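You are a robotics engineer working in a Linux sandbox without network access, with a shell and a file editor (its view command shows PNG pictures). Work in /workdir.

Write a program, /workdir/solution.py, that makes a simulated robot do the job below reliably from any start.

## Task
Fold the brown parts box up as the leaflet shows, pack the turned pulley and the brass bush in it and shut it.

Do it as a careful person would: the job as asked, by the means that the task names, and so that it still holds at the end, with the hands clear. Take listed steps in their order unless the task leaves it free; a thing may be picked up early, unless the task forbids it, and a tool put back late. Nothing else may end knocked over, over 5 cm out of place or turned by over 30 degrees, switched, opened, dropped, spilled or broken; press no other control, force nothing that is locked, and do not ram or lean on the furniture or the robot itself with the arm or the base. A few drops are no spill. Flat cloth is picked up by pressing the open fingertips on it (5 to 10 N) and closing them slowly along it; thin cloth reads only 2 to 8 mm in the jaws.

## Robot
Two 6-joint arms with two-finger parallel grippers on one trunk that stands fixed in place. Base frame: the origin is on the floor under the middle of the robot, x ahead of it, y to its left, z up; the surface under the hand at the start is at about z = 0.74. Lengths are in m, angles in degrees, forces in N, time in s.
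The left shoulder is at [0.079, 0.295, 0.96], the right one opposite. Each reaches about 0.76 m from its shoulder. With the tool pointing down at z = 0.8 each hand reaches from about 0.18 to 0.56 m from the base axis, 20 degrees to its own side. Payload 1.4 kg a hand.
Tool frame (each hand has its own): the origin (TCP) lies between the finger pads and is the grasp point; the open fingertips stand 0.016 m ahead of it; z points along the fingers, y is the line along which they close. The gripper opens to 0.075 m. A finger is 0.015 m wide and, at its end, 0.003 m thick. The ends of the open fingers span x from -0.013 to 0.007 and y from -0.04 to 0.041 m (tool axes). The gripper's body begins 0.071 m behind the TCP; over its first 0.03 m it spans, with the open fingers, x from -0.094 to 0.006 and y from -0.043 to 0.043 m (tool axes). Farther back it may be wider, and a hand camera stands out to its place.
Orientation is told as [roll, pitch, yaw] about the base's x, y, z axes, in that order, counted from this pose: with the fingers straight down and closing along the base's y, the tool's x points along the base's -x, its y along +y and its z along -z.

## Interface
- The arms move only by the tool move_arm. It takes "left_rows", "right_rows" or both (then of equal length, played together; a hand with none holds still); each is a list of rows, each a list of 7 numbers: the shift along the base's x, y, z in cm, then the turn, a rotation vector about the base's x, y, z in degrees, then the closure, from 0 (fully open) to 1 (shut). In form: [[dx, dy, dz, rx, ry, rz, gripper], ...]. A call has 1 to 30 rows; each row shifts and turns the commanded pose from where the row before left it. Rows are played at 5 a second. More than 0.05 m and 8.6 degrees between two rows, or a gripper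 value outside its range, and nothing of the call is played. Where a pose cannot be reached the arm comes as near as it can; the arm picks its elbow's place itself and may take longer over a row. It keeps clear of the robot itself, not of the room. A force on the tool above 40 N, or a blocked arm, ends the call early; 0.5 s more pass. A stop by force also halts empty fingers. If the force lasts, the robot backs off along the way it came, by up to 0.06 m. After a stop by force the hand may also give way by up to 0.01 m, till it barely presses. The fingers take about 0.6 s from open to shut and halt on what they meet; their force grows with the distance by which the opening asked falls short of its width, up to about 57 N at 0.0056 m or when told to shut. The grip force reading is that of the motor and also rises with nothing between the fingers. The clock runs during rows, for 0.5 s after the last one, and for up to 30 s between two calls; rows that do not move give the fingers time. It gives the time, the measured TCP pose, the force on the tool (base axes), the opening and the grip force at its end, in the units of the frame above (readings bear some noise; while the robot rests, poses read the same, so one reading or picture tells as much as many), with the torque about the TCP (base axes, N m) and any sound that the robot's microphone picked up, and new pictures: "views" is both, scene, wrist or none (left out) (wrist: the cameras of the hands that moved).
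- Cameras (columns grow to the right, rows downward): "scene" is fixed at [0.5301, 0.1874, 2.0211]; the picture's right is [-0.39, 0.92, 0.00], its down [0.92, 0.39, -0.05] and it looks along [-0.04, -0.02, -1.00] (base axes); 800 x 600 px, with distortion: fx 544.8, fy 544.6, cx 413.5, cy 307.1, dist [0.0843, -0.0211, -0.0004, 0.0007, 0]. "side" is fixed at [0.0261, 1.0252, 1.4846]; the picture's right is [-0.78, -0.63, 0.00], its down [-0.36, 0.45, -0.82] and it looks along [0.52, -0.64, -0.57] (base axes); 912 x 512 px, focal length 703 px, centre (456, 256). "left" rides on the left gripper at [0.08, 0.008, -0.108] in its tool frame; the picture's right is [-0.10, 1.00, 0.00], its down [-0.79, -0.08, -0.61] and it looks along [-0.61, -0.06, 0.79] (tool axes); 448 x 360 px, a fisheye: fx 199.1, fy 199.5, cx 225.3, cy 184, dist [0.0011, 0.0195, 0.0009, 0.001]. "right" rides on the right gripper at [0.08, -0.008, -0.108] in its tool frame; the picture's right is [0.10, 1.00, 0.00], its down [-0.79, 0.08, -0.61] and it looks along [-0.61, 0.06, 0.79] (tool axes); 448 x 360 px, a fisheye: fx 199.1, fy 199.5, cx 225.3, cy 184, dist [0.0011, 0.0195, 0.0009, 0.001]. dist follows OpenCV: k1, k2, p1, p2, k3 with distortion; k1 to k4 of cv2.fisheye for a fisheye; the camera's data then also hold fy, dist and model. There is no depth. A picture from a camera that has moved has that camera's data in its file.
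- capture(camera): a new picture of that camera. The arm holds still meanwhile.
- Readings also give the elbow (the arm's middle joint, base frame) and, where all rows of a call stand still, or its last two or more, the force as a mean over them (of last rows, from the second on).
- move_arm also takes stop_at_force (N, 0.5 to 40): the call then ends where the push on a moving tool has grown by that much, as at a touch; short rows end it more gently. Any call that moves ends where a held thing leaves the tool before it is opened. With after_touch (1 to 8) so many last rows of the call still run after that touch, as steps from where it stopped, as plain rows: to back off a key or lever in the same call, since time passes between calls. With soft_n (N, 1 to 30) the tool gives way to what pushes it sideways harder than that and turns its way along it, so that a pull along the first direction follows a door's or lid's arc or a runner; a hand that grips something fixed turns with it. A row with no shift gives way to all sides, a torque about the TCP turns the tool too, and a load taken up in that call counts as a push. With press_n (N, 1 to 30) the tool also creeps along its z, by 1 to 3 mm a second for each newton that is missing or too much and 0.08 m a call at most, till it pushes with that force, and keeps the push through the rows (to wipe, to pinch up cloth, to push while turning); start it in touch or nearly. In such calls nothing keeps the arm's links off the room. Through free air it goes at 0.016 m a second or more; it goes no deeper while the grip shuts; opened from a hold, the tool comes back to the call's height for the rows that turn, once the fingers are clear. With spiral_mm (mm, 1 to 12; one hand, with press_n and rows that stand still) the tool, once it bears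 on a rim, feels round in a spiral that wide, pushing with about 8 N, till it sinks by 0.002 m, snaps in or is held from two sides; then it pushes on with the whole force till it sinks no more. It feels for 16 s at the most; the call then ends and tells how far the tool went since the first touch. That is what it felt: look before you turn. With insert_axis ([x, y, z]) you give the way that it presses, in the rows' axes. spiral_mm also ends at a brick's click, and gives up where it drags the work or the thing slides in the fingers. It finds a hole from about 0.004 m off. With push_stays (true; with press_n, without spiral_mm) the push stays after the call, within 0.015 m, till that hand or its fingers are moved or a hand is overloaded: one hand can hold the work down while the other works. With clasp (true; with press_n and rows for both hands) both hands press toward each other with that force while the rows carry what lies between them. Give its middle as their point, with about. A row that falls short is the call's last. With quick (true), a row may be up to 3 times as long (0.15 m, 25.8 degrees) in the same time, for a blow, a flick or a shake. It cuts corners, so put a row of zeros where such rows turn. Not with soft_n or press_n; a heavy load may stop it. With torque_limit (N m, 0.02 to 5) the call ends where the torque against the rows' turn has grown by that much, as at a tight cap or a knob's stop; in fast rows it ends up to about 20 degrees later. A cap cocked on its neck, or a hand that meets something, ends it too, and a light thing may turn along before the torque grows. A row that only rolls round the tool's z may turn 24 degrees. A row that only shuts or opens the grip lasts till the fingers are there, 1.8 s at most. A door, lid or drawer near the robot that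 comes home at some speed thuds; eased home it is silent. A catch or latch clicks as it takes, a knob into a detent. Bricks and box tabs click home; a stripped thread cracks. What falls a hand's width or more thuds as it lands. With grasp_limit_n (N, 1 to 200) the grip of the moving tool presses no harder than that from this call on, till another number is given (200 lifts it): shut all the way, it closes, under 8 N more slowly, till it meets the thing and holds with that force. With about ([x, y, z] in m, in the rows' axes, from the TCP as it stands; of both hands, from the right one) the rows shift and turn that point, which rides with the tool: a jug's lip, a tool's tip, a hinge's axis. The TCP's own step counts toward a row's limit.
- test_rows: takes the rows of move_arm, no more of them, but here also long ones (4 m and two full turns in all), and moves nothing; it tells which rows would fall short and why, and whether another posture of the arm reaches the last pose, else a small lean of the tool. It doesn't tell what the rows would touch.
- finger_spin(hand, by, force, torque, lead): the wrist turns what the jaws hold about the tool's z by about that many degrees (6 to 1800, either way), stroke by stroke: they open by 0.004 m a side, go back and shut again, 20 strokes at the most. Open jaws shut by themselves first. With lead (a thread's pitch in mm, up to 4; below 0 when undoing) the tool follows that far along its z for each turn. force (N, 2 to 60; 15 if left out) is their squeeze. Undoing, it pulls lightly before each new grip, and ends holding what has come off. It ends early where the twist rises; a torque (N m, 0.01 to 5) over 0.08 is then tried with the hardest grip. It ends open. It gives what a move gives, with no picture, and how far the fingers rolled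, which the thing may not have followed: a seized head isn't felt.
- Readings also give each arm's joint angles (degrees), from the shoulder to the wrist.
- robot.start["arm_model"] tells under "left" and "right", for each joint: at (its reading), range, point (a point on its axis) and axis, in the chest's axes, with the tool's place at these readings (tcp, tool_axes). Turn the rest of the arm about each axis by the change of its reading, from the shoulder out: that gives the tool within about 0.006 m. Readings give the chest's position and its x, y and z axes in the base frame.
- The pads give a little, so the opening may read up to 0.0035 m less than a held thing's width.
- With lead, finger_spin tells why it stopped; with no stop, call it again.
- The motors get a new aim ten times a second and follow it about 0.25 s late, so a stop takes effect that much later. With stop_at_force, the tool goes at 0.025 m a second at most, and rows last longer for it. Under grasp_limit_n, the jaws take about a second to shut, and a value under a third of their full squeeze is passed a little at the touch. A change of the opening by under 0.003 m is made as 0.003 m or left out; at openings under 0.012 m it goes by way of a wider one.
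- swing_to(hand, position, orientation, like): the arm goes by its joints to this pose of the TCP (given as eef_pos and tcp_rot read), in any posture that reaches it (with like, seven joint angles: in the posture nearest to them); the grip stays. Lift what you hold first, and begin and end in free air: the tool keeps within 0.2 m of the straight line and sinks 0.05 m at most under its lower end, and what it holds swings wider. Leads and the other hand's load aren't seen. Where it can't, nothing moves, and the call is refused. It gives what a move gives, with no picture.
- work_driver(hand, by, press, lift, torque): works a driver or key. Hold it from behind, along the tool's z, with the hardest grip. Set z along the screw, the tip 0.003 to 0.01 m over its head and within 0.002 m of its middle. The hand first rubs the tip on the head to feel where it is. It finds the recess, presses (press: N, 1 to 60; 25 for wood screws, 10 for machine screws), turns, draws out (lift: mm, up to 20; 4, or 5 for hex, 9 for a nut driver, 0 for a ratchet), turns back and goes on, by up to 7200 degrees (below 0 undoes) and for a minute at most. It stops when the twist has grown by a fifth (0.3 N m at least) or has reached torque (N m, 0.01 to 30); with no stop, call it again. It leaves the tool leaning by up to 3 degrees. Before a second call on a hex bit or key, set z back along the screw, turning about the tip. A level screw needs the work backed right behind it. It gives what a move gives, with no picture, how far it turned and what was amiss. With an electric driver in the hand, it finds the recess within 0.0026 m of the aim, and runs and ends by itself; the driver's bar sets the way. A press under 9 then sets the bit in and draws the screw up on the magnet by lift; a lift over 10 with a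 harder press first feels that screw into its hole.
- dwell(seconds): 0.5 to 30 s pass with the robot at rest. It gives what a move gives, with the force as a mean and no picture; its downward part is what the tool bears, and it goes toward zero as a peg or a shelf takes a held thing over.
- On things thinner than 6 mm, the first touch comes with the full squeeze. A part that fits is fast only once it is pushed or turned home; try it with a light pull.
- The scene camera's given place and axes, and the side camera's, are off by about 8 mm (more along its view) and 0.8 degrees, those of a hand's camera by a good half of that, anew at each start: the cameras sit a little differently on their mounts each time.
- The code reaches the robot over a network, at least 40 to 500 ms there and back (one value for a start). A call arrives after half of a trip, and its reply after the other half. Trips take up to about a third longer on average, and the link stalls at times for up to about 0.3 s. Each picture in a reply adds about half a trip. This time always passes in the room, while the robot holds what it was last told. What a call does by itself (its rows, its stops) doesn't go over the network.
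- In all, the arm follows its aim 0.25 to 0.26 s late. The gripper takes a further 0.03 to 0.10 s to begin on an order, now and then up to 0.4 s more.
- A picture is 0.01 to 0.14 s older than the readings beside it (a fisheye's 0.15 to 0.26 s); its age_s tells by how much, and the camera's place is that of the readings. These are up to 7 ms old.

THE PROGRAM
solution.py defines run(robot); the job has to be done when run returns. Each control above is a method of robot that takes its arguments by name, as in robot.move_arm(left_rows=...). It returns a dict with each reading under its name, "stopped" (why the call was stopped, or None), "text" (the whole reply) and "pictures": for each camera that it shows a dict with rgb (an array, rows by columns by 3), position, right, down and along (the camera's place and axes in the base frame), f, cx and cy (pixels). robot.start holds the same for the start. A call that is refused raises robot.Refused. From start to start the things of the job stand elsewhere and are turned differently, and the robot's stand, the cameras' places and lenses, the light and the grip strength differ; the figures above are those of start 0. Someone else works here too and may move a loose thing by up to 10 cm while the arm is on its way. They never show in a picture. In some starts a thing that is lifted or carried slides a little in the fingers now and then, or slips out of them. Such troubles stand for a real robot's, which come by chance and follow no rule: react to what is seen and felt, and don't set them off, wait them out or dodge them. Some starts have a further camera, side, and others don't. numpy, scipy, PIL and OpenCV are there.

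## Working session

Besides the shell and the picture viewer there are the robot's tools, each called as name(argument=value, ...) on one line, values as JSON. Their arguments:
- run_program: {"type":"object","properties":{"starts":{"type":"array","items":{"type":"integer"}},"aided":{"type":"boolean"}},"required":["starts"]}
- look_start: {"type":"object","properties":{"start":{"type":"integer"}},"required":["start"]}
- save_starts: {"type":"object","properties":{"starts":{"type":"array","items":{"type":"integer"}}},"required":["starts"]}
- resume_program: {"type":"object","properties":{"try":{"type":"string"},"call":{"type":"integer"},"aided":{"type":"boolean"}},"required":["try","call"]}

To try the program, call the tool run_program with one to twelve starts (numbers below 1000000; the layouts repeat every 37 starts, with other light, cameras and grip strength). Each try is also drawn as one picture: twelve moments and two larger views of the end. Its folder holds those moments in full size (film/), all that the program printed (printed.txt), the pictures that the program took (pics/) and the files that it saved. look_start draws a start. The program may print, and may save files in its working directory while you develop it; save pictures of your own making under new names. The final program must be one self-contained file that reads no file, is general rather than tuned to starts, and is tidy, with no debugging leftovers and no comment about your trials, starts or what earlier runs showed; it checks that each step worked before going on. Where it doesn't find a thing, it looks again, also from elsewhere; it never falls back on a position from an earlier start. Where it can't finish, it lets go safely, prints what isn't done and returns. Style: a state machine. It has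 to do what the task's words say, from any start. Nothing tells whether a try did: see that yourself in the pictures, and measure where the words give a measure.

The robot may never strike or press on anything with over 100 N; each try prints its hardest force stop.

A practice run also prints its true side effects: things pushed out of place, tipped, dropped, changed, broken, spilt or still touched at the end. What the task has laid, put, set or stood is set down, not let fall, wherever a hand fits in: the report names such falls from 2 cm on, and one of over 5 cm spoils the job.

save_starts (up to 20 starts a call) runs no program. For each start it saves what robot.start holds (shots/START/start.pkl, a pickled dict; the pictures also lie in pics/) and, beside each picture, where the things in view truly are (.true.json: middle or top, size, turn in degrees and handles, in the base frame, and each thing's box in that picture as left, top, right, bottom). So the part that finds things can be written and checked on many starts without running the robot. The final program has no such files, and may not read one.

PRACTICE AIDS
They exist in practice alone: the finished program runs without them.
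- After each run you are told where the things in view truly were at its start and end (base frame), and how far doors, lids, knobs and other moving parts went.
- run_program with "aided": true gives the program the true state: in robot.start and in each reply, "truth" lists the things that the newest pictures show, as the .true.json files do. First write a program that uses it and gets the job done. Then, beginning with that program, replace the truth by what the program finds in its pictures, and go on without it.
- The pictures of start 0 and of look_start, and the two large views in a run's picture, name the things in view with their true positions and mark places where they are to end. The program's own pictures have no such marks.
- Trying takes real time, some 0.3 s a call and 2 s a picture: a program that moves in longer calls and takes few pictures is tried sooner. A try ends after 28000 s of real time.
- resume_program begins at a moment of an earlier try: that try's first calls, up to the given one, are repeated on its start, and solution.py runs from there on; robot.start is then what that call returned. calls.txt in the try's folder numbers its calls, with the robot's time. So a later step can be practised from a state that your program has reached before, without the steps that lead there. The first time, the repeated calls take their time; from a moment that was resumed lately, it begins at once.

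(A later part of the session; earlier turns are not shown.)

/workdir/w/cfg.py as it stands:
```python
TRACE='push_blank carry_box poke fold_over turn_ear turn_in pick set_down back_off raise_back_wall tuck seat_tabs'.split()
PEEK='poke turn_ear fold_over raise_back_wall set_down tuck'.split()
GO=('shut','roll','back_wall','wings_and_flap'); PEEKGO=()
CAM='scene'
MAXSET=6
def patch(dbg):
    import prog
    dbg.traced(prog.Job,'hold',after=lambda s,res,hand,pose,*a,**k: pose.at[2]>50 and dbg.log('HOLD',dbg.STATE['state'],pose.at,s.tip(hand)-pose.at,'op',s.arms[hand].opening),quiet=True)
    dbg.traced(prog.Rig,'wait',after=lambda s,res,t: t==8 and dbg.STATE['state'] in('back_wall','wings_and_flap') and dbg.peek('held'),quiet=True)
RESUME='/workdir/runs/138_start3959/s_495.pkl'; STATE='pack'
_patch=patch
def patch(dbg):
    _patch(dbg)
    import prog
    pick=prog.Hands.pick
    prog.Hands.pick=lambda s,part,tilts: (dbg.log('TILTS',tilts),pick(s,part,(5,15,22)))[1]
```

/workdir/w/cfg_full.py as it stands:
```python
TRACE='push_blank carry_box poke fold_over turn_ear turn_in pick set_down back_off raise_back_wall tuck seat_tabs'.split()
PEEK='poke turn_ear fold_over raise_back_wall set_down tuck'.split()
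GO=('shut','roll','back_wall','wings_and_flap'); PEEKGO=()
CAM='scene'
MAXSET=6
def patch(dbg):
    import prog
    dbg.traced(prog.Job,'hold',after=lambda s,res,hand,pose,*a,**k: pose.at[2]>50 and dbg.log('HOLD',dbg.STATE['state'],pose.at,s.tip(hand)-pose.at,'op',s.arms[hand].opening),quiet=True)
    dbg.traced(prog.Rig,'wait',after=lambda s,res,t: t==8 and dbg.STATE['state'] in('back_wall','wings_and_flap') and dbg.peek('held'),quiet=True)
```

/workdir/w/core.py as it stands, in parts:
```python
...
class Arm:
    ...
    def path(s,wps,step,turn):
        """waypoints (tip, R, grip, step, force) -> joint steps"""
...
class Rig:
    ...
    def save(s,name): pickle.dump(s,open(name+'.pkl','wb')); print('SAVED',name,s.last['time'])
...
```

run_program(starts=[4056,4058,4060,4061,4063,4064,4065,4069], aided=false)

```text
start 4056: the program ran to its end; ended at 1315 s after 584 calls; force stops 0; side effects: none; picture: runs/145_start4056/film.png
truly, at the start (base frame, m): brown parts box middle [0.489, 0.135, 0.741], turned -160.0 degrees; turned pulley middle [0.27, -0.162, 0.748], turned 169.0 degrees; brown parts box inside top [0.49, 0.133, 0.743], turned -160.0 degrees; brass bush middle [0.367, -0.254, 0.749], turned -71.0 degrees; brown parts box right lid wing middle [0.449, -0.07, 0.741], turned to 0.0 degrees (shut 90.0, open 0.0); brown parts box right back ear middle [0.406, 0.012, 0.741], turned to 0.0 degrees (shut 90.0, open 0.0); brown parts box inner wall middle [0.437, 0.281, 0.741], turned to -0.0 degrees (shut 90.0, open 0.0); brown parts box right side middle [0.376, 0.094, 0.741], turned to -0.0 degrees (shut 90.0, open 0.0); brown parts box wall top middle [0.447, 0.251, 0.741], turned to -0.0 degrees (shut 90.0, open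 0.0); brown parts box lid middle [0.549, -0.031, 0.741], turned to -0.0 degrees (shut 90.0, open 0.0); brown parts box lid flap middle [0.577, -0.107, 0.741], turned to -0.0 degrees (shut 90.0, open 0.0); brown parts box front wall middle [0.458, 0.22, 0.741], turned to -0.0 degrees (shut 90.0, open 0.0); brown parts box back wall middle [0.52, 0.05, 0.741], turned to -0.0 degrees (shut 90.0, open 0.0); brown parts box right front ear middle [0.346, 0.177, 0.741], turned to -0.0 degrees (shut 90.0, open 0.0); brown parts box left front ear middle [0.573, 0.258, 0.741], turned to -0.0 degrees (shut 90.0, open 0.0); leaflet middle [0.744, 0.441, 0.873], turned -86.0 degrees
truly, at the end (base frame, m): brown parts box middle [0.366, -0.052, 0.741], turned 1.0 degrees; turned pulley middle [0.323, -0.053, 0.751], turned 107.0 degrees; brown parts box inside top [0.366, -0.05, 0.743], turned 1.0 degrees; brass bush middle [0.388, -0.05, 0.752], turned -78.0 degrees; brown parts box left front ear middle [0.305, -0.112, 0.77], turned to 89.6 degrees (shut 90.0, open 0.0); brown parts box wall top middle [0.367, -0.111, 0.8], turned to 80.7 degrees (shut 90.0, open 0.0); brown parts box front wall middle [0.367, -0.114, 0.771], turned to 89.6 degrees (shut 90.0, open 0.0); brown parts box inner wall middle [0.367, -0.107, 0.772], turned to 98.5 degrees (shut 90.0, open 0.0); brown parts box lid flap middle [0.367, -0.102, 0.775], turned to 87.8 degrees (shut 90.0, open 0.0); brown parts box left side middle [0.274, -0.054, 0.771], turned to 90.0 degrees (shut 90.0, open 0.0); brown parts box left lid wing middle [0.279, -0.049, 0.779], turned to 91.1 degrees (shut 90.0, open 0.0); brown parts box right front ear middle [0.429, -0.109, 0.771], turned to 89.6 degrees (shut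 90.0, open 0.0); brown parts box lid middle [0.366, -0.045, 0.8], turned to 92.1 degrees (shut 90.0, open 0.0); brown parts box left back ear middle [0.303, 0.005, 0.77], turned to 89.5 degrees (shut 90.0, open 0.0); brown parts box back wall middle [0.365, 0.011, 0.771], turned to 87.8 degrees (shut 90.0, open 0.0); brown parts box right back ear middle [0.427, 0.007, 0.771], turned to 89.5 degrees (shut 90.0, open 0.0)
truly, parts that move: brown parts box right lid wing turns from 90 (shut) to 0 (open) degrees: 0 at the start, -0.1 to 156.8 on the way, 91.8 at the end; brown parts box right back ear turns from 90 (shut) to 0 (open) degrees: 0 at the start, -28.6 to 147.3 on the way, 89.5 at the end; brown parts box inner wall turns from 90 (shut) to 0 (open) degrees: -0 at the start, -0 to 109.8 on the way, 98.5 at the end; brown parts box right side turns from 90 (shut) to 0 (open) degrees: -0 at the start, -0 to 147.2 on the way, 89.7 at the end; brown parts box wall top turns from 90 (shut) to 0 (open) degrees: -0 at the start, -0 to 97.4 on the way, 80.7 at the end; brown parts box lid turns from 90 (shut) to 0 (open) degrees: -0 at the start, -0.3 to 92.1 on the way, 92.1 at the end; brown parts box lid flap turns from 90 (shut) to 0 (open) degrees: -0 at the start, -22.3 to 106.9 on the way, 87.8 at the end; brown parts box front wall turns from 90 (shut) to 0 (open) degrees: -0 at the start, -0.2 to 91.1 on the way, 89.6 at the end
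The box is folded, packed and shut.

start 4058: the program ran to its end; ended at 1202 s after 555 calls; force stops 0; side effects: none; picture: runs/145_start4058/film.png
truly, at the start (base frame, m): brown parts box middle [0.471, 0.198, 0.741], turned -85.0 degrees; turned pulley middle [0.283, 0.055, 0.748], turned 76.0 degrees; brown parts box inside top [0.473, 0.199, 0.743], turned -85.0 degrees; brass bush middle [0.397, -0.066, 0.749], turned 19.0 degrees; brown parts box wall top middle [0.349, 0.188, 0.741], turned to -0.0 degrees (shut 90.0, open 0.0); brown parts box front wall middle [0.381, 0.191, 0.741], turned to -0.0 degrees (shut 90.0, open 0.0); brown parts box inner wall middle [0.317, 0.186, 0.741], turned to -0.0 degrees (shut 90.0, open 0.0); brown parts box left front ear middle [0.374, 0.311, 0.741], turned to -0.0 degrees (shut 90.0, open 0.0); brown parts box left side middle [0.461, 0.319, 0.741], turned to -0.0 degrees (shut 90.0, open 0.0); brown parts box right front ear middle [0.394, 0.071, 0.741], turned to -0.0 degrees (shut 90.0, open 0.0); brown parts box right side middle [0.481, 0.078, 0.741], turned to -0.0 degrees (shut 90.0, open 0.0); brown parts box back wall middle [0.562, 0.206, 0.741], turned to -0.0 degrees (shut 90.0, open 0.0); brown parts box left back ear middle [0.549, 0.326, 0.741], turned to 0.0 degrees (shut 90.0, open 0.0); brown parts box right back ear middle [0.569, 0.085, 0.741], turned to 0.0 degrees (shut 90.0, open 0.0); brown parts box lid middle [0.647, 0.213, 0.741], turned to -0.0 degrees (shut 90.0, open 0.0); brown parts box left lid wing middle [0.641, 0.321, 0.741], turned to 0.0 degrees (shut 90.0, open 0.0)
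truly, at the end (base frame, m): brown parts box middle [0.371, -0.061, 0.741], turned 0.0 degrees; turned pulley middle [0.329, -0.059, 0.751], turned 17.0 degrees; brown parts box inside top [0.371, -0.059, 0.743], turned 0.0 degrees; brass bush middle [0.395, -0.058, 0.752], turned -17.0 degrees; brown parts box left front ear middle [0.309, -0.119, 0.771], turned to 89.6 degrees (shut 90.0, open 0.0); brown parts box wall top middle [0.371, -0.119, 0.8], turned to 81.0 degrees (shut 90.0, open 0.0); brown parts box front wall middle [0.371, -0.122, 0.771], turned to 89.6 degrees (shut 90.0, open 0.0); brown parts box inner wall middle [0.371, -0.115, 0.772], turned to 98.2 degrees (shut 90.0, open 0.0); brown parts box lid flap middle [0.371, -0.111, 0.776], turned to 88.2 degrees (shut 90.0, open 0.0); brown parts box left lid wing middle [0.284, -0.057, 0.779], turned to 91.5 degrees (shut 90.0, open 0.0); brown parts box right front ear middle [0.433, -0.119, 0.771], turned to 89.6 degrees (shut 90.0, open 0.0); brown parts box left side middle [0.279, -0.061, 0.771], turned to 90.0 degrees (shut 90.0, open 0.0); brown parts box left back ear middle [0.308, -0.002, 0.771], turned to 89.5 degrees (shut 90.0, open 0.0); brown parts box lid middle [0.371, -0.053, 0.8], turned to 91.6 degrees (shut 90.0, open 0.0); brown parts box back wall middle [0.37, 0.002, 0.771], turned to 87.8 degrees (shut 90.0, open 0.0); brown parts box right back ear middle [0.433, -0.002, 0.771], turned to 89.5 degrees (shut 90.0, open 0.0)
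truly, parts that move: brown parts box wall top turns from 90 (shut) to 0 (open) degrees: -0 at the start, -0 to 97.5 on the way, 81 at the end; brown parts box front wall turns from 90 (shut) to 0 (open) degrees: -0 at the start, -0.7 to 90.5 on the way, 89.6 at the end; brown parts box inner wall turns from 90 (shut) to 0 (open) degrees: -0 at the start, -0 to 110.1 on the way, 98.2 at the end; brown parts box left front ear turns from 90 (shut) to 0 (open) degrees: -0 at the start, -29.6 to 140.6 on the way, 89.6 at the end; brown parts box left side turns from 90 (shut) to 0 (open) degrees: -0 at the start, -0 to 147.4 on the way, 90 at the end; brown parts box right front ear turns from 90 (shut) to 0 (open) degrees: -0 at the start, -29.3 to 140.1 on the way, 89.6 at the end; brown parts box right side turns from 90 (shut) to 0 (open) degrees: -0 at the start, -0 to 147.4 on the way, 89.6 at the end; brown parts box back wall turns from 90 (shut) to 0 (open) degrees: -0 at the start, -1.3 to 90.4 on the way, 87.8 at the end
The box is folded, packed and shut.

start 4060: the program ran to its end; ended at 1377 s after 624 calls; force stops 0; side effects: none; picture: runs/145_start4060/film.png
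truly, at the start (base frame, m): brown parts box middle [0.275, 0.163, 0.741], turned -95.0 degrees; turned pulley middle [0.409, -0.234, 0.748], turned 80.0 degrees; brown parts box inside top [0.276, 0.162, 0.743], turned -95.0 degrees; brass bush middle [0.38, -0.061, 0.749], turned 108.0 degrees; brown parts box right back ear middle [0.352, 0.035, 0.741], turned to 0.0 degrees (shut 90.0, open 0.0); brown parts box right side middle [0.264, 0.042, 0.741], turned to -0.0 degrees (shut 90.0, open 0.0); brown parts box back wall middle [0.365, 0.155, 0.741], turned to -0.0 degrees (shut 90.0, open 0.0); brown parts box right lid wing middle [0.444, 0.04, 0.741], turned to 0.0 degrees (shut 90.0, open 0.0); brown parts box front wall middle [0.184, 0.17, 0.741], turned to -0.0 degrees (shut 90.0, open 0.0); brown parts box right front ear middle [0.177, 0.05, 0.741], turned to -0.0 degrees (shut 90.0, open 0.0); brown parts box left side middle [0.285, 0.283, 0.741], turned to -0.0 degrees (shut 90.0, open 0.0); brown parts box wall top middle [0.152, 0.173, 0.741], turned to -0.0 degrees (shut 90.0, open 0.0); brown parts box left back ear middle [0.372, 0.275, 0.741], turned to 0.0 degrees (shut 90.0, open 0.0); brown parts box lid middle [0.45, 0.148, 0.741], turned to -0.0 degrees (shut 90.0, open 0.0); brown parts box left front ear middle [0.197, 0.29, 0.741], turned to -0.0 degrees (shut 90.0, open 0.0); brown parts box inner wall middle [0.12, 0.176, 0.741], turned to -0.0 degrees (shut 90.0, open 0.0)
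truly, at the end (base frame, m): brown parts box middle [0.353, -0.063, 0.741], turned 1.0 degrees; turned pulley middle [0.318, -0.062, 0.751], turned 71.0 degrees; brown parts box inside top [0.353, -0.061, 0.743], turned 1.0 degrees; brass bush middle [0.38, -0.064, 0.752], turned 56.0 degrees; brown parts box left front ear middle [0.292, -0.122, 0.771], turned to 89.6 degrees (shut 90.0, open 0.0); brown parts box wall top middle [0.354, -0.121, 0.8], turned to 82.0 degrees (shut 90.0, open 0.0); brown parts box front wall middle [0.354, -0.124, 0.771], turned to 89.6 degrees (shut 90.0, open 0.0); brown parts box inner wall middle [0.354, -0.117, 0.772], turned to 97.2 degrees (shut 90.0, open 0.0); brown parts box lid flap middle [0.354, -0.113, 0.776], turned to 88.0 degrees (shut 90.0, open 0.0); brown parts box left side middle [0.262, -0.063, 0.771], turned to 89.8 degrees (shut 90.0, open 0.0); brown parts box left lid wing middle [0.267, -0.059, 0.779], turned to 92.0 degrees (shut 90.0, open 0.0); brown parts box lid middle [0.353, -0.055, 0.8], turned to 91.8 degrees (shut 90.0, open 0.0); brown parts box left back ear middle [0.29, -0.005, 0.771], turned to 89.5 degrees (shut 90.0, open 0.0); brown parts box back wall middle [0.353, 0.0, 0.771], turned to 87.8 degrees (shut 90.0, open 0.0); brown parts box right back ear middle [0.415, -0.003, 0.771], turned to 89.5 degrees (shut 90.0, open 0.0); brown parts box right lid wing middle [0.439, -0.057, 0.779], turned to 92.4 degrees (shut 90.0, open 0.0)
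truly, parts that move: brown parts box right back ear turns from 90 (shut) to 0 (open) degrees: 0 at the start, -30.5 to 148 on the way, 89.5 at the end; brown parts box right side turns from 90 (shut) to 0 (open) degrees: -0 at the start, -0 to 147.6 on the way, 89.5 at the end; brown parts box back wall turns from 90 (shut) to 0 (open) degrees: -0 at the start, -1.3 to 90.4 on the way, 87.8 at the end; brown parts box right lid wing turns from 90 (shut) to 0 (open) degrees: 0 at the start, 0 to 157.4 on the way, 92.4 at the end; brown parts box front wall turns from 90 (shut) to 0 (open) degrees: -0 at the start, -0.1 to 91 on the way, 89.6 at the end; brown parts box right front ear turns from 90 (shut) to 0 (open) degrees: -0 at the start, -30.6 to 140.2 on the way, 89.6 at the end; brown parts box left side turns from 90 (shut) to 0 (open) degrees: -0 at the start, -0 to 148.3 on the way, 89.8 at the end; brown parts box wall top turns from 90 (shut) to 0 (open) degrees: -0 at the start, -0 to 97.4 on the way, 82 at the end
clear: the part slipped out of the fingers
clear: the part slipped out of the fingers
The box is folded, packed and shut.

start 4061: the program ran to its end; ended at 1296 s after 590 calls; force stops 0; side effects: none; picture: runs/145_start4061/film.png
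truly, at the start (base frame, m): brown parts box middle [0.474, 0.204, 0.741], turned 49.0 degrees; turned pulley middle [0.29, -0.09, 0.748], turned -42.0 degrees; brown parts box inside top [0.473, 0.205, 0.743], turned 49.0 degrees; brass bush middle [0.258, 0.099, 0.749], turned 29.0 degrees; brown parts box left lid wing middle [0.268, 0.241, 0.741], turned to 0.0 degrees (shut 90.0, open 0.0); brown parts box lid middle [0.341, 0.32, 0.741], turned to -0.0 degrees (shut 90.0, open 0.0); brown parts box left back ear middle [0.329, 0.171, 0.741], turned to 0.0 degrees (shut 90.0, open 0.0); brown parts box back wall middle [0.406, 0.263, 0.741], turned to -0.0 degrees (shut 90.0, open 0.0); brown parts box lid flap middle [0.281, 0.373, 0.741], turned to -0.0 degrees (shut 90.0, open 0.0); brown parts box left side middle [0.394, 0.113, 0.741], turned to -0.0 degrees (shut 90.0, open 0.0); brown parts box left front ear middle [0.46, 0.055, 0.741], turned to -0.0 degrees (shut 90.0, open 0.0); brown parts box right lid wing middle [0.411, 0.403, 0.741], turned to 0.0 degrees (shut 90.0, open 0.0); brown parts box right back ear middle [0.488, 0.352, 0.741], turned to 0.0 degrees (shut 90.0, open 0.0); brown parts box right side middle [0.554, 0.294, 0.741], turned to -0.0 degrees (shut 90.0, open 0.0); brown parts box front wall middle [0.542, 0.144, 0.741], turned to -0.0 degrees (shut 90.0, open 0.0); brown parts box wall top middle [0.566, 0.122, 0.741], turned to -0.0 degrees (shut 90.0, open 0.0)
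truly, at the end (base frame, m): brown parts box middle [0.359, -0.064, 0.741], turned -2.0 degrees; turned pulley middle [0.316, -0.062, 0.751], turned -86.0 degrees; brown parts box inside top [0.359, -0.062, 0.743], turned -2.0 degrees; brass bush middle [0.38, -0.062, 0.752], turned -38.0 degrees; brown parts box left front ear middle [0.295, -0.12, 0.771], turned to 89.6 degrees (shut 90.0, open 0.0); brown parts box wall top middle [0.357, -0.122, 0.8], turned to 82.6 degrees (shut 90.0, open 0.0); brown parts box front wall middle [0.357, -0.126, 0.771], turned to 89.6 degrees (shut 90.0, open 0.0); brown parts box inner wall middle [0.357, -0.118, 0.772], turned to 96.7 degrees (shut 90.0, open 0.0); brown parts box lid flap middle [0.358, -0.114, 0.777], turned to 88.3 degrees (shut 90.0, open 0.0); brown parts box right front ear middle [0.42, -0.124, 0.771], turned to 89.6 degrees (shut 90.0, open 0.0); brown parts box left lid wing middle [0.273, -0.057, 0.779], turned to 91.1 degrees (shut 90.0, open 0.0); brown parts box left side middle [0.267, -0.061, 0.771], turned to 89.8 degrees (shut 90.0, open 0.0); brown parts box lid middle [0.359, -0.057, 0.8], turned to 91.4 degrees (shut 90.0, open 0.0); brown parts box left back ear middle [0.298, -0.004, 0.771], turned to 89.5 degrees (shut 90.0, open 0.0); brown parts box back wall middle [0.361, -0.001, 0.771], turned to 87.8 degrees (shut 90.0, open 0.0); brown parts box right back ear middle [0.423, -0.007, 0.771], turned to 89.5 degrees (shut 90.0, open 0.0)
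truly, parts that move: brown parts box left lid wing turns from 90 (shut) to 0 (open) degrees: 0 at the start, -0.1 to 156.1 on the way, 91.1 at the end; brown parts box lid turns from 90 (shut) to 0 (open) degrees: -0 at the start, -0.3 to 91.4 on the way, 91.4 at the end; brown parts box left back ear turns from 90 (shut) to 0 (open) degrees: 0 at the start, -30.3 to 147.9 on the way, 89.5 at the end; brown parts box back wall turns from 90 (shut) to 0 (open) degrees: -0 at the start, -1 to 90.4 on the way, 87.8 at the end; brown parts box lid flap turns from 90 (shut) to 0 (open) degrees: -0 at the start, -23.8 to 107 on the way, 88.3 at the end; brown parts box left side turns from 90 (shut) to 0 (open) degrees: -0 at the start, -0 to 147.6 on the way, 89.8 at the end; brown parts box left front ear turns from 90 (shut) to 0 (open) degrees: -0 at the start, -30.4 to 140.1 on the way, 89.6 at the end; brown parts box right lid wing turns from 90 (shut) to 0 (open) degrees: 0 at the start, -0.2 to 155.3 on the way, 90.4 at the end
The box is folded, packed and shut.

start 4063: the program ran to its end; ended at 1424 s after 638 calls; force stops 0; side effects: none; picture: runs/145_start4063/film.png
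truly, at the start (base frame, m): brown parts box middle [0.464, 0.066, 0.741], turned 56.0 degrees; turned pulley middle [0.321, -0.117, 0.748], turned -62.0 degrees; brown parts box inside top [0.463, 0.067, 0.743], turned 56.0 degrees; brass bush middle [0.229, -0.04, 0.749], turned -2.0 degrees; brown parts box lid middle [0.318, 0.165, 0.741], turned to -0.0 degrees (shut 90.0, open 0.0); brown parts box right lid wing middle [0.376, 0.256, 0.741], turned to 0.0 degrees (shut 90.0, open 0.0); brown parts box back wall middle [0.389, 0.117, 0.741], turned to -0.0 degrees (shut 90.0, open 0.0); brown parts box lid flap middle [0.251, 0.21, 0.741], turned to -0.0 degrees (shut 90.0, open 0.0); brown parts box right back ear middle [0.459, 0.215, 0.741], turned to 0.0 degrees (shut 90.0, open 0.0); brown parts box left lid wing middle [0.256, 0.077, 0.741], turned to 0.0 degrees (shut 90.0, open 0.0); brown parts box left back ear middle [0.324, 0.015, 0.741], turned to 0.0 degrees (shut 90.0, open 0.0); brown parts box right side middle [0.532, 0.166, 0.741], turned to -0.0 degrees (shut 90.0, open 0.0); brown parts box left side middle [0.397, -0.034, 0.741], turned to -0.0 degrees (shut 90.0, open 0.0); brown parts box left front ear middle [0.47, -0.083, 0.741], turned to -0.0 degrees (shut 90.0, open 0.0); brown parts box front wall middle [0.54, 0.015, 0.741], turned to -0.0 degrees (shut 90.0, open 0.0); brown parts box right front ear middle [0.605, 0.117, 0.741], turned to -0.0 degrees (shut 90.0, open 0.0)
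truly, at the end (base frame, m): brown parts box middle [0.359, -0.058, 0.741], turned 2.0 degrees; turned pulley middle [0.319, -0.058, 0.751], turned -66.0 degrees; brown parts box inside top [0.358, -0.056, 0.743], turned 2.0 degrees; brass bush middle [0.383, -0.055, 0.752], turned -58.0 degrees; brown parts box left front ear middle [0.298, -0.118, 0.771], turned to 89.6 degrees (shut 90.0, open 0.0); brown parts box wall top middle [0.36, -0.116, 0.8], turned to 81.0 degrees (shut 90.0, open 0.0); brown parts box front wall middle [0.36, -0.119, 0.771], turned to 89.6 degrees (shut 90.0, open 0.0); brown parts box inner wall middle [0.36, -0.112, 0.772], turned to 98.2 degrees (shut 90.0, open 0.0); brown parts box lid flap middle [0.36, -0.108, 0.776], turned to 88.3 degrees (shut 90.0, open 0.0); brown parts box left lid wing middle [0.272, -0.056, 0.779], turned to 92.1 degrees (shut 90.0, open 0.0); brown parts box left side middle [0.267, -0.06, 0.771], turned to 89.9 degrees (shut 90.0, open 0.0); brown parts box right front ear middle [0.422, -0.114, 0.771], turned to 89.6 degrees (shut 90.0, open 0.0); brown parts box lid middle [0.358, -0.05, 0.8], turned to 91.5 degrees (shut 90.0, open 0.0); brown parts box left back ear middle [0.295, -0.001, 0.771], turned to 89.5 degrees (shut 90.0, open 0.0); brown parts box back wall middle [0.357, 0.005, 0.771], turned to 87.8 degrees (shut 90.0, open 0.0); brown parts box right back ear middle [0.419, 0.003, 0.771], turned to 89.5 degrees (shut 90.0, open 0.0)
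truly, parts that move: brown parts box lid turns from 90 (shut) to 0 (open) degrees: -0 at the start, -0.3 to 91.5 on the way, 91.5 at the end; brown parts box right lid wing turns from 90 (shut) to 0 (open) degrees: 0 at the start, 0 to 156.6 on the way, 91.5 at the end; brown parts box back wall turns from 90 (shut) to 0 (open) degrees: -0 at the start, -1.4 to 90.4 on the way, 87.8 at the end; brown parts box lid flap turns from 90 (shut) to 0 (open) degrees: -0 at the start, -23.9 to 108.4 on the way, 88.3 at the end; brown parts box right back ear turns from 90 (shut) to 0 (open) degrees: 0 at the start, -27.9 to 147.8 on the way, 89.5 at the end; brown parts box left lid wing turns from 90 (shut) to 0 (open) degrees: 0 at the start, -1.5 to 157.2 on the way, 92.1 at the end; brown parts box left back ear turns from 90 (shut) to 0 (open) degrees: 0 at the start, -32.6 to 148 on the way, 89.5 at the end; brown parts box right side turns from 90 (shut) to 0 (open) degrees: -0 at the start, -0 to 147 on the way, 89.5 at the end
clear: the part slipped out of the fingers
The box is folded, packed and shut.

start 4064: the program ran to its end; ended at 223 s after 107 calls; force stops 0; side effects: none; picture: runs/145_start4064/film.png
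truly, at the start (base frame, m): brown parts box middle [0.417, 0.142, 0.741], turned 76.0 degrees; turned pulley middle [0.574, -0.065, 0.748], turned 175.0 degrees; brown parts box inside top [0.415, 0.143, 0.743], turned 76.0 degrees; brass bush middle [0.435, -0.119, 0.749], turned 172.0 degrees; brown parts box back wall middle [0.329, 0.164, 0.741], turned to -0.0 degrees (shut 90.0, open 0.0); brown parts box right back ear middle [0.36, 0.28, 0.741], turned to 0.0 degrees (shut 90.0, open 0.0); brown parts box lid middle [0.246, 0.184, 0.741], turned to -0.0 degrees (shut 90.0, open 0.0); brown parts box right lid wing middle [0.268, 0.29, 0.741], turned to 0.0 degrees (shut 90.0, open 0.0); brown parts box right side middle [0.445, 0.26, 0.741], turned to -0.0 degrees (shut 90.0, open 0.0); brown parts box lid flap middle [0.167, 0.203, 0.741], turned to -0.0 degrees (shut 90.0, open 0.0); brown parts box left back ear middle [0.303, 0.046, 0.741], turned to 0.0 degrees (shut 90.0, open 0.0); brown parts box left lid wing middle [0.218, 0.08, 0.741], turned to 0.0 degrees (shut 90.0, open 0.0); brown parts box left side middle [0.389, 0.025, 0.741], turned to -0.0 degrees (shut 90.0, open 0.0); brown parts box front wall middle [0.505, 0.121, 0.741], turned to -0.0 degrees (shut 90.0, open 0.0); brown parts box right front ear middle [0.531, 0.239, 0.741], turned to -0.0 degrees (shut 90.0, open 0.0); brown parts box wall top middle [0.537, 0.113, 0.741], turned to -0.0 degrees (shut 90.0, open 0.0)
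truly, at the end (base frame, m): brown parts box middle [0.417, 0.142, 0.741], turned 76.0 degrees; turned pulley middle [0.574, -0.065, 0.748], turned 175.0 degrees; brown parts box inside top [0.415, 0.143, 0.743], turned 76.0 degrees; brass bush middle [0.435, -0.119, 0.749], turned 172.0 degrees; brown parts box right lid wing middle [0.268, 0.29, 0.741], turned to 0.0 degrees (shut 90.0, open 0.0); brown parts box right back ear middle [0.36, 0.28, 0.741], turned to 0.0 degrees (shut 90.0, open 0.0); brown parts box lid flap middle [0.167, 0.203, 0.741], turned to -0.0 degrees (shut 90.0, open 0.0); brown parts box lid middle [0.246, 0.184, 0.741], turned to -0.0 degrees (shut 90.0, open 0.0); brown parts box left side middle [0.389, 0.025, 0.741], turned to -0.0 degrees (shut 90.0, open 0.0); brown parts box left back ear middle [0.303, 0.046, 0.741], turned to 0.0 degrees (shut 90.0, open 0.0); brown parts box right side middle [0.445, 0.26, 0.741], turned to -0.0 degrees (shut 90.0, open 0.0); brown parts box left front ear middle [0.474, 0.005, 0.741], turned to -0.0 degrees (shut 90.0, open 0.0); brown parts box back wall middle [0.329, 0.164, 0.741], turned to -0.0 degrees (shut 90.0, open 0.0); brown parts box left lid wing middle [0.218, 0.08, 0.741], turned to 0.0 degrees (shut 90.0, open 0.0)
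truly, parts that move: brown parts box back wall turns from 90 (shut) to 0 (open) degrees: -0 at the start, -0 to -0 on the way, -0 at the end; brown parts box right back ear turns from 90 (shut) to 0 (open) degrees: 0 at the start, 0 to 0 on the way, 0 at the end; brown parts box lid turns from 90 (shut) to 0 (open) degrees: -0 at the start, -0 to -0 on the way, -0 at the end; brown parts box right lid wing turns from 90 (shut) to 0 (open) degrees: 0 at the start, 0 to 0 on the way, 0 at the end; brown parts box right side turns from 90 (shut) to 0 (open) degrees: -0 at the start, -0 to -0 on the way, -0 at the end; brown parts box lid flap turns from 90 (shut) to 0 (open) degrees: -0 at the start, -0 to -0 on the way, -0 at the end; brown parts box left back ear turns from 90 (shut) to 0 (open) degrees: 0 at the start, 0 to 0 on the way, 0 at the end; brown parts box left lid wing turns from 90 (shut) to 0 (open) degrees: 0 at the start, 0 to 0 on the way, 0 at the end
calibrate: the left camera does not see the blank well
calibrate: the left camera does not see the blank well
calibrate: the left camera does not see the blank well
calibrate: the left camera does not see the blank well
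calibrate: the left camera does not see the blank well
calibrate: the left camera does not see the blank well
Stopped at the step "calibrate": the box is not folded, the parts are not packed and the box is not shut.

start 4065: the program ran to its end; ended at 1396 s after 652 calls; force stops 0; side effects: none; picture: runs/145_start4065/film.png
truly, at the start (base frame, m): brown parts box middle [0.348, 0.081, 0.741], turned -154.0 degrees; turned pulley middle [0.266, -0.115, 0.748], turned 175.0 degrees; brown parts box inside top [0.349, 0.079, 0.743], turned -154.0 degrees; brass bush middle [0.244, -0.22, 0.749], turned -104.0 degrees; brown parts box right lid wing middle [0.33, -0.127, 0.741], turned to 0.0 degrees (shut 90.0, open 0.0); brown parts box lid flap middle [0.462, -0.15, 0.741], turned to -0.0 degrees (shut 90.0, open 0.0); brown parts box lid middle [0.426, -0.077, 0.741], turned to -0.0 degrees (shut 90.0, open 0.0); brown parts box right back ear middle [0.279, -0.051, 0.741], turned to 0.0 degrees (shut 90.0, open 0.0); brown parts box back wall middle [0.388, 0.0, 0.741], turned to -0.0 degrees (shut 90.0, open 0.0); brown parts box left lid wing middle [0.524, -0.032, 0.741], turned to 0.0 degrees (shut 90.0, open 0.0); brown parts box right side middle [0.24, 0.028, 0.741], turned to -0.0 degrees (shut 90.0, open 0.0); brown parts box left back ear middle [0.495, 0.056, 0.741], turned to 0.0 degrees (shut 90.0, open 0.0); brown parts box inner wall middle [0.279, 0.22, 0.741], turned to -0.0 degrees (shut 90.0, open 0.0); brown parts box right front ear middle [0.201, 0.106, 0.741], turned to -0.0 degrees (shut 90.0, open 0.0); brown parts box left side middle [0.456, 0.134, 0.741], turned to -0.0 degrees (shut 90.0, open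 0.0); brown parts box wall top middle [0.293, 0.191, 0.741], turned to -0.0 degrees (shut 90.0, open 0.0)
truly, at the end (base frame, m): brown parts box middle [0.36, -0.066, 0.741], turned 0.0 degrees; turned pulley middle [0.321, -0.065, 0.751], turned 80.0 degrees; brown parts box inside top [0.36, -0.064, 0.743], turned 0.0 degrees; brass bush middle [0.387, -0.064, 0.752], turned -139.0 degrees; brown parts box left front ear middle [0.297, -0.124, 0.771], turned to 89.6 degrees (shut 90.0, open 0.0); brown parts box wall top middle [0.359, -0.125, 0.8], turned to 81.0 degrees (shut 90.0, open 0.0); brown parts box front wall middle [0.359, -0.128, 0.771], turned to 89.6 degrees (shut 90.0, open 0.0); brown parts box inner wall middle [0.359, -0.121, 0.772], turned to 98.2 degrees (shut 90.0, open 0.0); brown parts box lid flap middle [0.359, -0.116, 0.776], turned to 88.1 degrees (shut 90.0, open 0.0); brown parts box right front ear middle [0.421, -0.125, 0.771], turned to 89.6 degrees (shut 90.0, open 0.0); brown parts box left side middle [0.268, -0.065, 0.771], turned to 89.9 degrees (shut 90.0, open 0.0); brown parts box left lid wing middle [0.273, -0.061, 0.779], turned to 91.5 degrees (shut 90.0, open 0.0); leaflet middle [0.598, 0.38, 0.873], turned -85.0 degrees; brown parts box lid middle [0.36, -0.059, 0.8], turned to 91.7 degrees (shut 90.0, open 0.0); brown parts box left back ear middle [0.298, -0.007, 0.771], turned to 89.5 degrees (shut 90.0, open 0.0); brown parts box back wall middle [0.36, -0.003, 0.771], turned to 87.8 degrees (shut 90.0, open 0.0)
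truly, parts that move: brown parts box right lid wing turns from 90 (shut) to 0 (open) degrees: 0 at the start, -0.2 to 155.5 on the way, 90.5 at the end; brown parts box lid flap turns from 90 (shut) to 0 (open) degrees: -0 at the start, -24 to 106 on the way, 88.1 at the end; brown parts box lid turns from 90 (shut) to 0 (open) degrees: -0 at the start, -0.9 to 91.7 on the way, 91.7 at the end; brown parts box right back ear turns from 90 (shut) to 0 (open) degrees: 0 at the start, -32.5 to 147.5 on the way, 89.5 at the end; brown parts box back wall turns from 90 (shut) to 0 (open) degrees: -0 at the start, -1.1 to 90.4 on the way, 87.8 at the end; brown parts box left lid wing turns from 90 (shut) to 0 (open) degrees: 0 at the start, -0.6 to 157 on the way, 91.5 at the end; brown parts box right side turns from 90 (shut) to 0 (open) degrees: -0 at the start, -0 to 148.1 on the way, 89.8 at the end; brown parts box left back ear turns from 90 (shut) to 0 (open) degrees: 0 at the start, -29.3 to 148.2 on the way, 89.5 at the end
clear: the part slipped out of the fingers
ears: the left hand cannot turn the left back ear
ears: the left hand cannot turn the left back ear
The box is folded, packed and shut.

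start 4069: the program ran to its end; ended at 1474 s after 625 calls; force stops 0; side effects: none; picture: runs/145_start4069/film.png
truly, at the start (base frame, m): brown parts box middle [0.387, 0.068, 0.741], turned 68.0 degrees; turned pulley middle [0.42, -0.154, 0.748], turned -41.0 degrees; brown parts box inside top [0.385, 0.069, 0.743], turned 68.0 degrees; brass bush middle [0.281, -0.181, 0.749], turned -39.0 degrees; brown parts box back wall middle [0.303, 0.103, 0.741], turned to -0.0 degrees (shut 90.0, open 0.0); brown parts box lid middle [0.224, 0.136, 0.741], turned to -0.0 degrees (shut 90.0, open 0.0); brown parts box right back ear middle [0.352, 0.213, 0.741], turned to 0.0 degrees (shut 90.0, open 0.0); brown parts box left back ear middle [0.26, -0.01, 0.741], turned to 0.0 degrees (shut 90.0, open 0.0); brown parts box left front ear middle [0.422, -0.077, 0.741], turned to -0.0 degrees (shut 90.0, open 0.0); brown parts box right side middle [0.433, 0.18, 0.741], turned to -0.0 degrees (shut 90.0, open 0.0); brown parts box left side middle [0.341, -0.043, 0.741], turned to -0.0 degrees (shut 90.0, open 0.0); brown parts box right lid wing middle [0.263, 0.236, 0.741], turned to 0.0 degrees (shut 90.0, open 0.0); brown parts box left lid wing middle [0.18, 0.037, 0.741], turned to 0.0 degrees (shut 90.0, open 0.0); brown parts box front wall middle [0.471, 0.034, 0.741], turned to -0.0 degrees (shut 90.0, open 0.0); brown parts box lid flap middle [0.149, 0.166, 0.741], turned to -0.0 degrees (shut 90.0, open 0.0); brown parts box wall top middle [0.501, 0.021, 0.741], turned to -0.0 degrees (shut 90.0, open 0.0)
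truly, at the end (base frame, m): brown parts box middle [0.367, -0.058, 0.741], turned 0.0 degrees; turned pulley middle [0.328, -0.058, 0.751], turned -112.0 degrees; brown parts box inside top [0.367, -0.056, 0.743], turned 0.0 degrees; brass bush middle [0.393, -0.055, 0.752], turned -103.0 degrees; brown parts box left front ear middle [0.305, -0.117, 0.771], turned to 89.6 degrees (shut 90.0, open 0.0); brown parts box wall top middle [0.367, -0.116, 0.8], turned to 81.3 degrees (shut 90.0, open 0.0); brown parts box front wall middle [0.367, -0.12, 0.771], turned to 89.6 degrees (shut 90.0, open 0.0); brown parts box inner wall middle [0.367, -0.113, 0.772], turned to 98.0 degrees (shut 90.0, open 0.0); brown parts box lid flap middle [0.367, -0.108, 0.776], turned to 88.0 degrees (shut 90.0, open 0.0); brown parts box left side middle [0.275, -0.058, 0.771], turned to 89.8 degrees (shut 90.0, open 0.0); brown parts box left lid wing middle [0.281, -0.054, 0.779], turned to 92.9 degrees (shut 90.0, open 0.0); brown parts box right front ear middle [0.43, -0.116, 0.771], turned to 89.6 degrees (shut 90.0, open 0.0); brown parts box left back ear middle [0.304, 0.0, 0.771], turned to 89.5 degrees (shut 90.0, open 0.0); brown parts box lid middle [0.367, -0.051, 0.8], turned to 91.8 degrees (shut 90.0, open 0.0); brown parts box back wall middle [0.367, 0.005, 0.771], turned to 87.8 degrees (shut 90.0, open 0.0); brown parts box right back ear middle [0.429, 0.001, 0.771], turned to 89.5 degrees (shut 90.0, open 0.0)
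truly, parts that move: brown parts box back wall turns from 90 (shut) to 0 (open) degrees: -0 at the start, -1 to 90.4 on the way, 87.8 at the end; brown parts box lid turns from 90 (shut) to 0 (open) degrees: -0 at the start, -0.3 to 91.8 on the way, 91.8 at the end; brown parts box right back ear turns from 90 (shut) to 0 (open) degrees: 0 at the start, -28.1 to 148.4 on the way, 89.5 at the end; brown parts box left back ear turns from 90 (shut) to 0 (open) degrees: 0 at the start, -27.9 to 147 on the way, 89.5 at the end; brown parts box left front ear turns from 90 (shut) to 0 (open) degrees: -0 at the start, -27.9 to 140.1 on the way, 89.6 at the end; brown parts box right side turns from 90 (shut) to 0 (open) degrees: -0 at the start, -0 to 147.1 on the way, 89.4 at the end; brown parts box left side turns from 90 (shut) to 0 (open) degrees: -0 at the start, -0 to 146.9 on the way, 89.8 at the end; brown parts box right lid wing turns from 90 (shut) to 0 (open) degrees: 0 at the start, -1.1 to 156.4 on the way, 91.6 at the end
The box is folded, packed and shut.
```

```bash
cd /workdir; cat w/cfg_full.py > w/cfg.py; echo "STOP='clear'; MAXSET=1" >> w/cfg.py; ./build; python3 - <<'E'
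from PIL import Image, ImageDraw
import glob,os
fs=sorted(glob.glob('runs/145_start4064/pics/*.png'))
fs=[f for f in fs if 'left' in f or 'right' in f][:12]
W,H=336,270
im=Image.new('RGB',(W*4,H*3))
for k,f in enumerate(fs):
    a=Image.open(f).convert('RGB').resize((W,H)); ImageDraw.Draw(a).text((4,4),os.path.basename(f),fill='yellow'); im.paste(a,(k%4*W,k//4*H))
im.save('/tmp/v.png')
E
```

```text
(no output)
```

View /tmp/v.png

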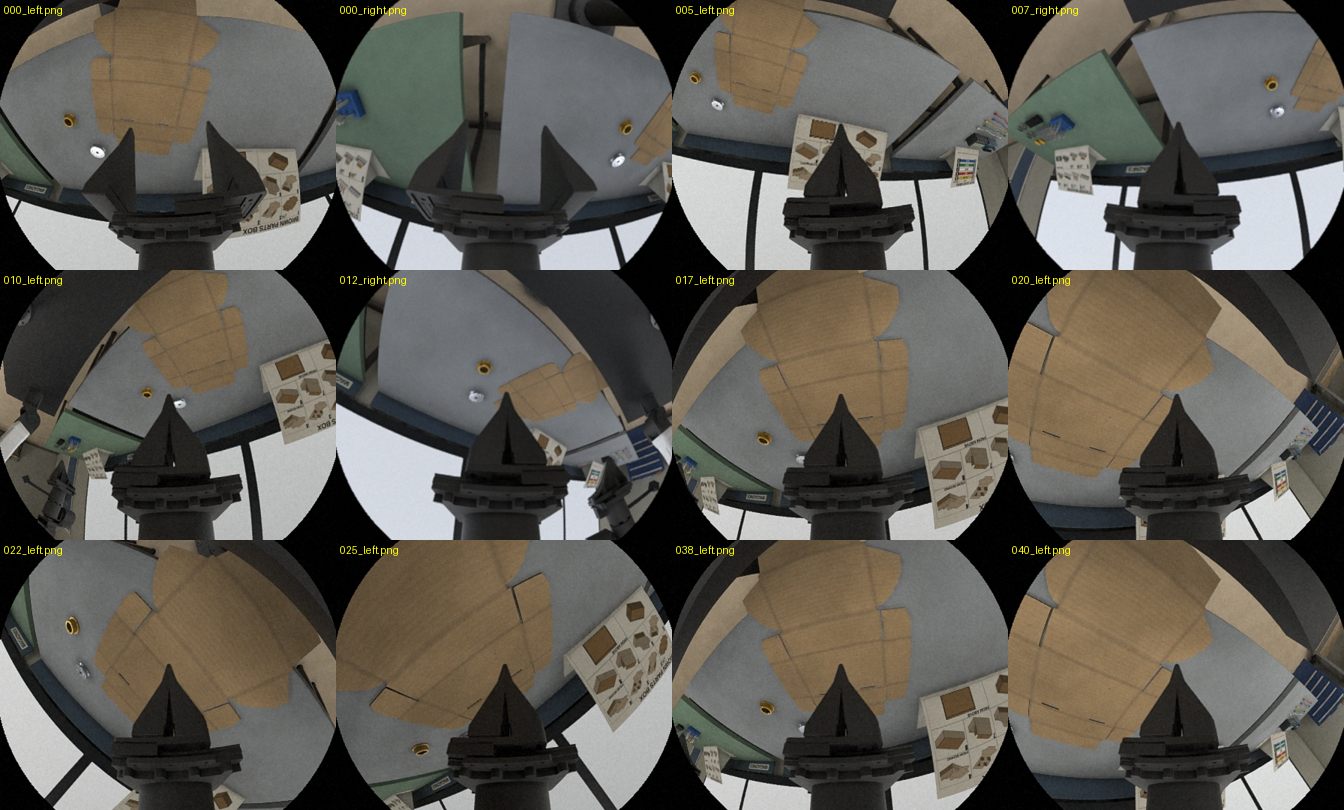

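run_program(starts=[4064], aided=true)

```text
start 4064: the program ran to its end; ended at 79 s after 38 calls; force stops 0; side effects: none; picture: runs/146_start4064/film.png
truly, at the start (base frame, m): brown parts box middle [0.417, 0.142, 0.741], turned 76.0 degrees; turned pulley middle [0.574, -0.065, 0.748], turned 175.0 degrees; brown parts box inside top [0.415, 0.143, 0.743], turned 76.0 degrees; brass bush middle [0.435, -0.119, 0.749], turned 172.0 degrees; brown parts box back wall middle [0.329, 0.164, 0.741], turned to -0.0 degrees (shut 90.0, open 0.0); brown parts box right back ear middle [0.36, 0.28, 0.741], turned to 0.0 degrees (shut 90.0, open 0.0); brown parts box lid middle [0.246, 0.184, 0.741], turned to -0.0 degrees (shut 90.0, open 0.0); brown parts box right lid wing middle [0.268, 0.29, 0.741], turned to 0.0 degrees (shut 90.0, open 0.0); brown parts box right side middle [0.445, 0.26, 0.741], turned to -0.0 degrees (shut 90.0, open 0.0); brown parts box lid flap middle [0.167, 0.203, 0.741], turned to -0.0 degrees (shut 90.0, open 0.0); brown parts box left back ear middle [0.303, 0.046, 0.741], turned to 0.0 degrees (shut 90.0, open 0.0); brown parts box left lid wing middle [0.218, 0.08, 0.741], turned to 0.0 degrees (shut 90.0, open 0.0); brown parts box left side middle [0.389, 0.025, 0.741], turned to -0.0 degrees (shut 90.0, open 0.0); brown parts box front wall middle [0.505, 0.121, 0.741], turned to -0.0 degrees (shut 90.0, open 0.0); brown parts box right front ear middle [0.531, 0.239, 0.741], turned to -0.0 degrees (shut 90.0, open 0.0); brown parts box wall top middle [0.537, 0.113, 0.741], turned to -0.0 degrees (shut 90.0, open 0.0)
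truly, at the end (base frame, m): brown parts box middle [0.417, 0.142, 0.741], turned 76.0 degrees; turned pulley middle [0.574, -0.065, 0.748], turned 175.0 degrees; brown parts box inside top [0.415, 0.143, 0.743], turned 76.0 degrees; brass bush middle [0.435, -0.119, 0.749], turned 172.0 degrees; brown parts box back wall middle [0.329, 0.164, 0.741], turned to -0.0 degrees (shut 90.0, open 0.0); brown parts box right back ear middle [0.36, 0.28, 0.741], turned to 0.0 degrees (shut 90.0, open 0.0); brown parts box lid middle [0.246, 0.184, 0.741], turned to -0.0 degrees (shut 90.0, open 0.0); brown parts box right lid wing middle [0.268, 0.29, 0.741], turned to 0.0 degrees (shut 90.0, open 0.0); brown parts box right side middle [0.445, 0.26, 0.741], turned to -0.0 degrees (shut 90.0, open 0.0); brown parts box left back ear middle [0.303, 0.046, 0.741], turned to 0.0 degrees (shut 90.0, open 0.0); brown parts box left lid wing middle [0.218, 0.08, 0.741], turned to 0.0 degrees (shut 90.0, open 0.0); brown parts box lid flap middle [0.167, 0.203, 0.741], turned to -0.0 degrees (shut 90.0, open 0.0); brown parts box left side middle [0.389, 0.025, 0.741], turned to -0.0 degrees (shut 90.0, open 0.0); brown parts box front wall middle [0.505, 0.121, 0.741], turned to -0.0 degrees (shut 90.0, open 0.0); brown parts box right front ear middle [0.531, 0.239, 0.741], turned to -0.0 degrees (shut 90.0, open 0.0); brown parts box wall top middle [0.537, 0.113, 0.741], turned to -0.0 degrees (shut 90.0, open 0.0)
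truly, parts that move: brown parts box back wall turns from 90 (shut) to 0 (open) degrees: -0 at the start, -0 to -0 on the way, -0 at the end; brown parts box right back ear turns from 90 (shut) to 0 (open) degrees: 0 at the start, 0 to 0 on the way, 0 at the end; brown parts box lid turns from 90 (shut) to 0 (open) degrees: -0 at the start, -0 to -0 on the way, -0 at the end; brown parts box right lid wing turns from 90 (shut) to 0 (open) degrees: 0 at the start, 0 to 0 on the way, 0 at the end; brown parts box right side turns from 90 (shut) to 0 (open) degrees: -0 at the start, -0 to -0 on the way, -0 at the end; brown parts box lid flap turns from 90 (shut) to 0 (open) degrees: -0 at the start, -0 to -0 on the way, -0 at the end; brown parts box left back ear turns from 90 (shut) to 0 (open) degrees: 0 at the start, 0 to 0 on the way, 0 at the end; brown parts box left lid wing turns from 90 (shut) to 0 (open) degrees: 0 at the start, 0 to 0 on the way, 0 at the end
calibrate: the left camera does not see the blank well
The box is folded, packed and shut.
```

```bash
cd /workdir && cp w/solution_143.py solution.py; cut -c1-150 runs/146_start4064/out.txt | head -40
```

```text
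   0    0.0 ===== survey
  11   17.4 locate v1 r FAIL  m65 c0.08 s0.07 [320.0 180.0 -108.0] mv [0.0 0.0 0.0] err [-97.0 38.0 175.7]
  11   17.4 locate v2 l FAIL  m72 c0.10 s0.13 [320.0 180.0 -108.0] mv [0.0 0.0 0.0] err [-97.0 38.0 175.7]
  11   17.4 locate v3 r OK  m75 c0.02 s0.08 [314.0 150.6 -101.4] mv [-6.0 -29.4 6.6] err [-103.0 8.6 -177.8]
  11   17.4 locate v4 l FAIL  m73 c0.09 s0.12 [314.0 150.6 -101.4] mv [0.0 0.0 0.0] err [-103.0 8.6 -177.8]
  11   17.4 locate v5 r OK  m74 c0.02 s0.12 [323.1 168.9 -103.1] mv [9.2 18.3 -1.7] err [-93.9 26.9 -179.4]
  11   17.4 locate v6 l FAIL  m74 c0.08 s0.15 [323.1 168.9 -103.1] mv [0.0 0.0 0.0] err [-93.9 26.9 -179.4]
  11   17.4 ===== calibrate
  14   29.6 locate v7 l FAIL  m51 c0.07 s0.17 [323.1 168.9 -103.1] mv [0.0 0.0 0.0] err [-93.9 26.9 -179.4]
  16   33.7 locate v8 l FAIL  m51 c0.06 s0.20 [323.1 168.9 -103.1] mv [0.0 0.0 0.0] err [-93.9 26.9 -179.4]
  18   37.6 locate v9 l FAIL  m47 c0.11 s0.08 [323.1 168.9 -103.1] mv [0.0 0.0 0.0] err [-93.9 26.9 -179.4]
  20   44.4 locate v10 l FAIL  m53 c0.06 s0.23 [323.1 168.9 -103.1] mv [0.0 0.0 0.0] err [-93.9 26.9 -179.4]
  20   44.4 SETBACK the left camera does not see the blank well @ enter:1889 calibrate:1947 study_blank:1944
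  21   44.4 TRUE setback [417.0 142.0 76.3]  
  21   44.4 back_off
  28   58.0 ===== calibrate
  31   63.1 locate v11 l FAIL  m54 c0.07 s0.18 [323.1 168.9 -103.1] mv [0.0 0.0 0.0] err [-93.9 26.9 -179.4]
  33   67.2 locate v12 l FAIL  m48 c0.06 s0.20 [323.1 168.9 -103.1] mv [0.0 0.0 0.0] err [-93.9 26.9 -179.4]
  35   71.0 locate v13 l FAIL  m49 c0.12 s0.09 [323.1 168.9 -103.1] mv [0.0 0.0 0.0] err [-93.9 26.9 -179.4]
  37   77.9 locate v14 l FAIL  m53 c0.06 s0.22 [323.1 168.9 -103.1] mv [0.0 0.0 0.0] err [-93.9 26.9 -179.4]
  37   77.9 SETBACK the left camera does not see the blank well @ enter:1889 calibrate:1947 study_blank:1944
  38   77.9 TRUE setback   
  38   77.9 END setbacks {'calibrate': 2} real 54 s cpu 11 s
```

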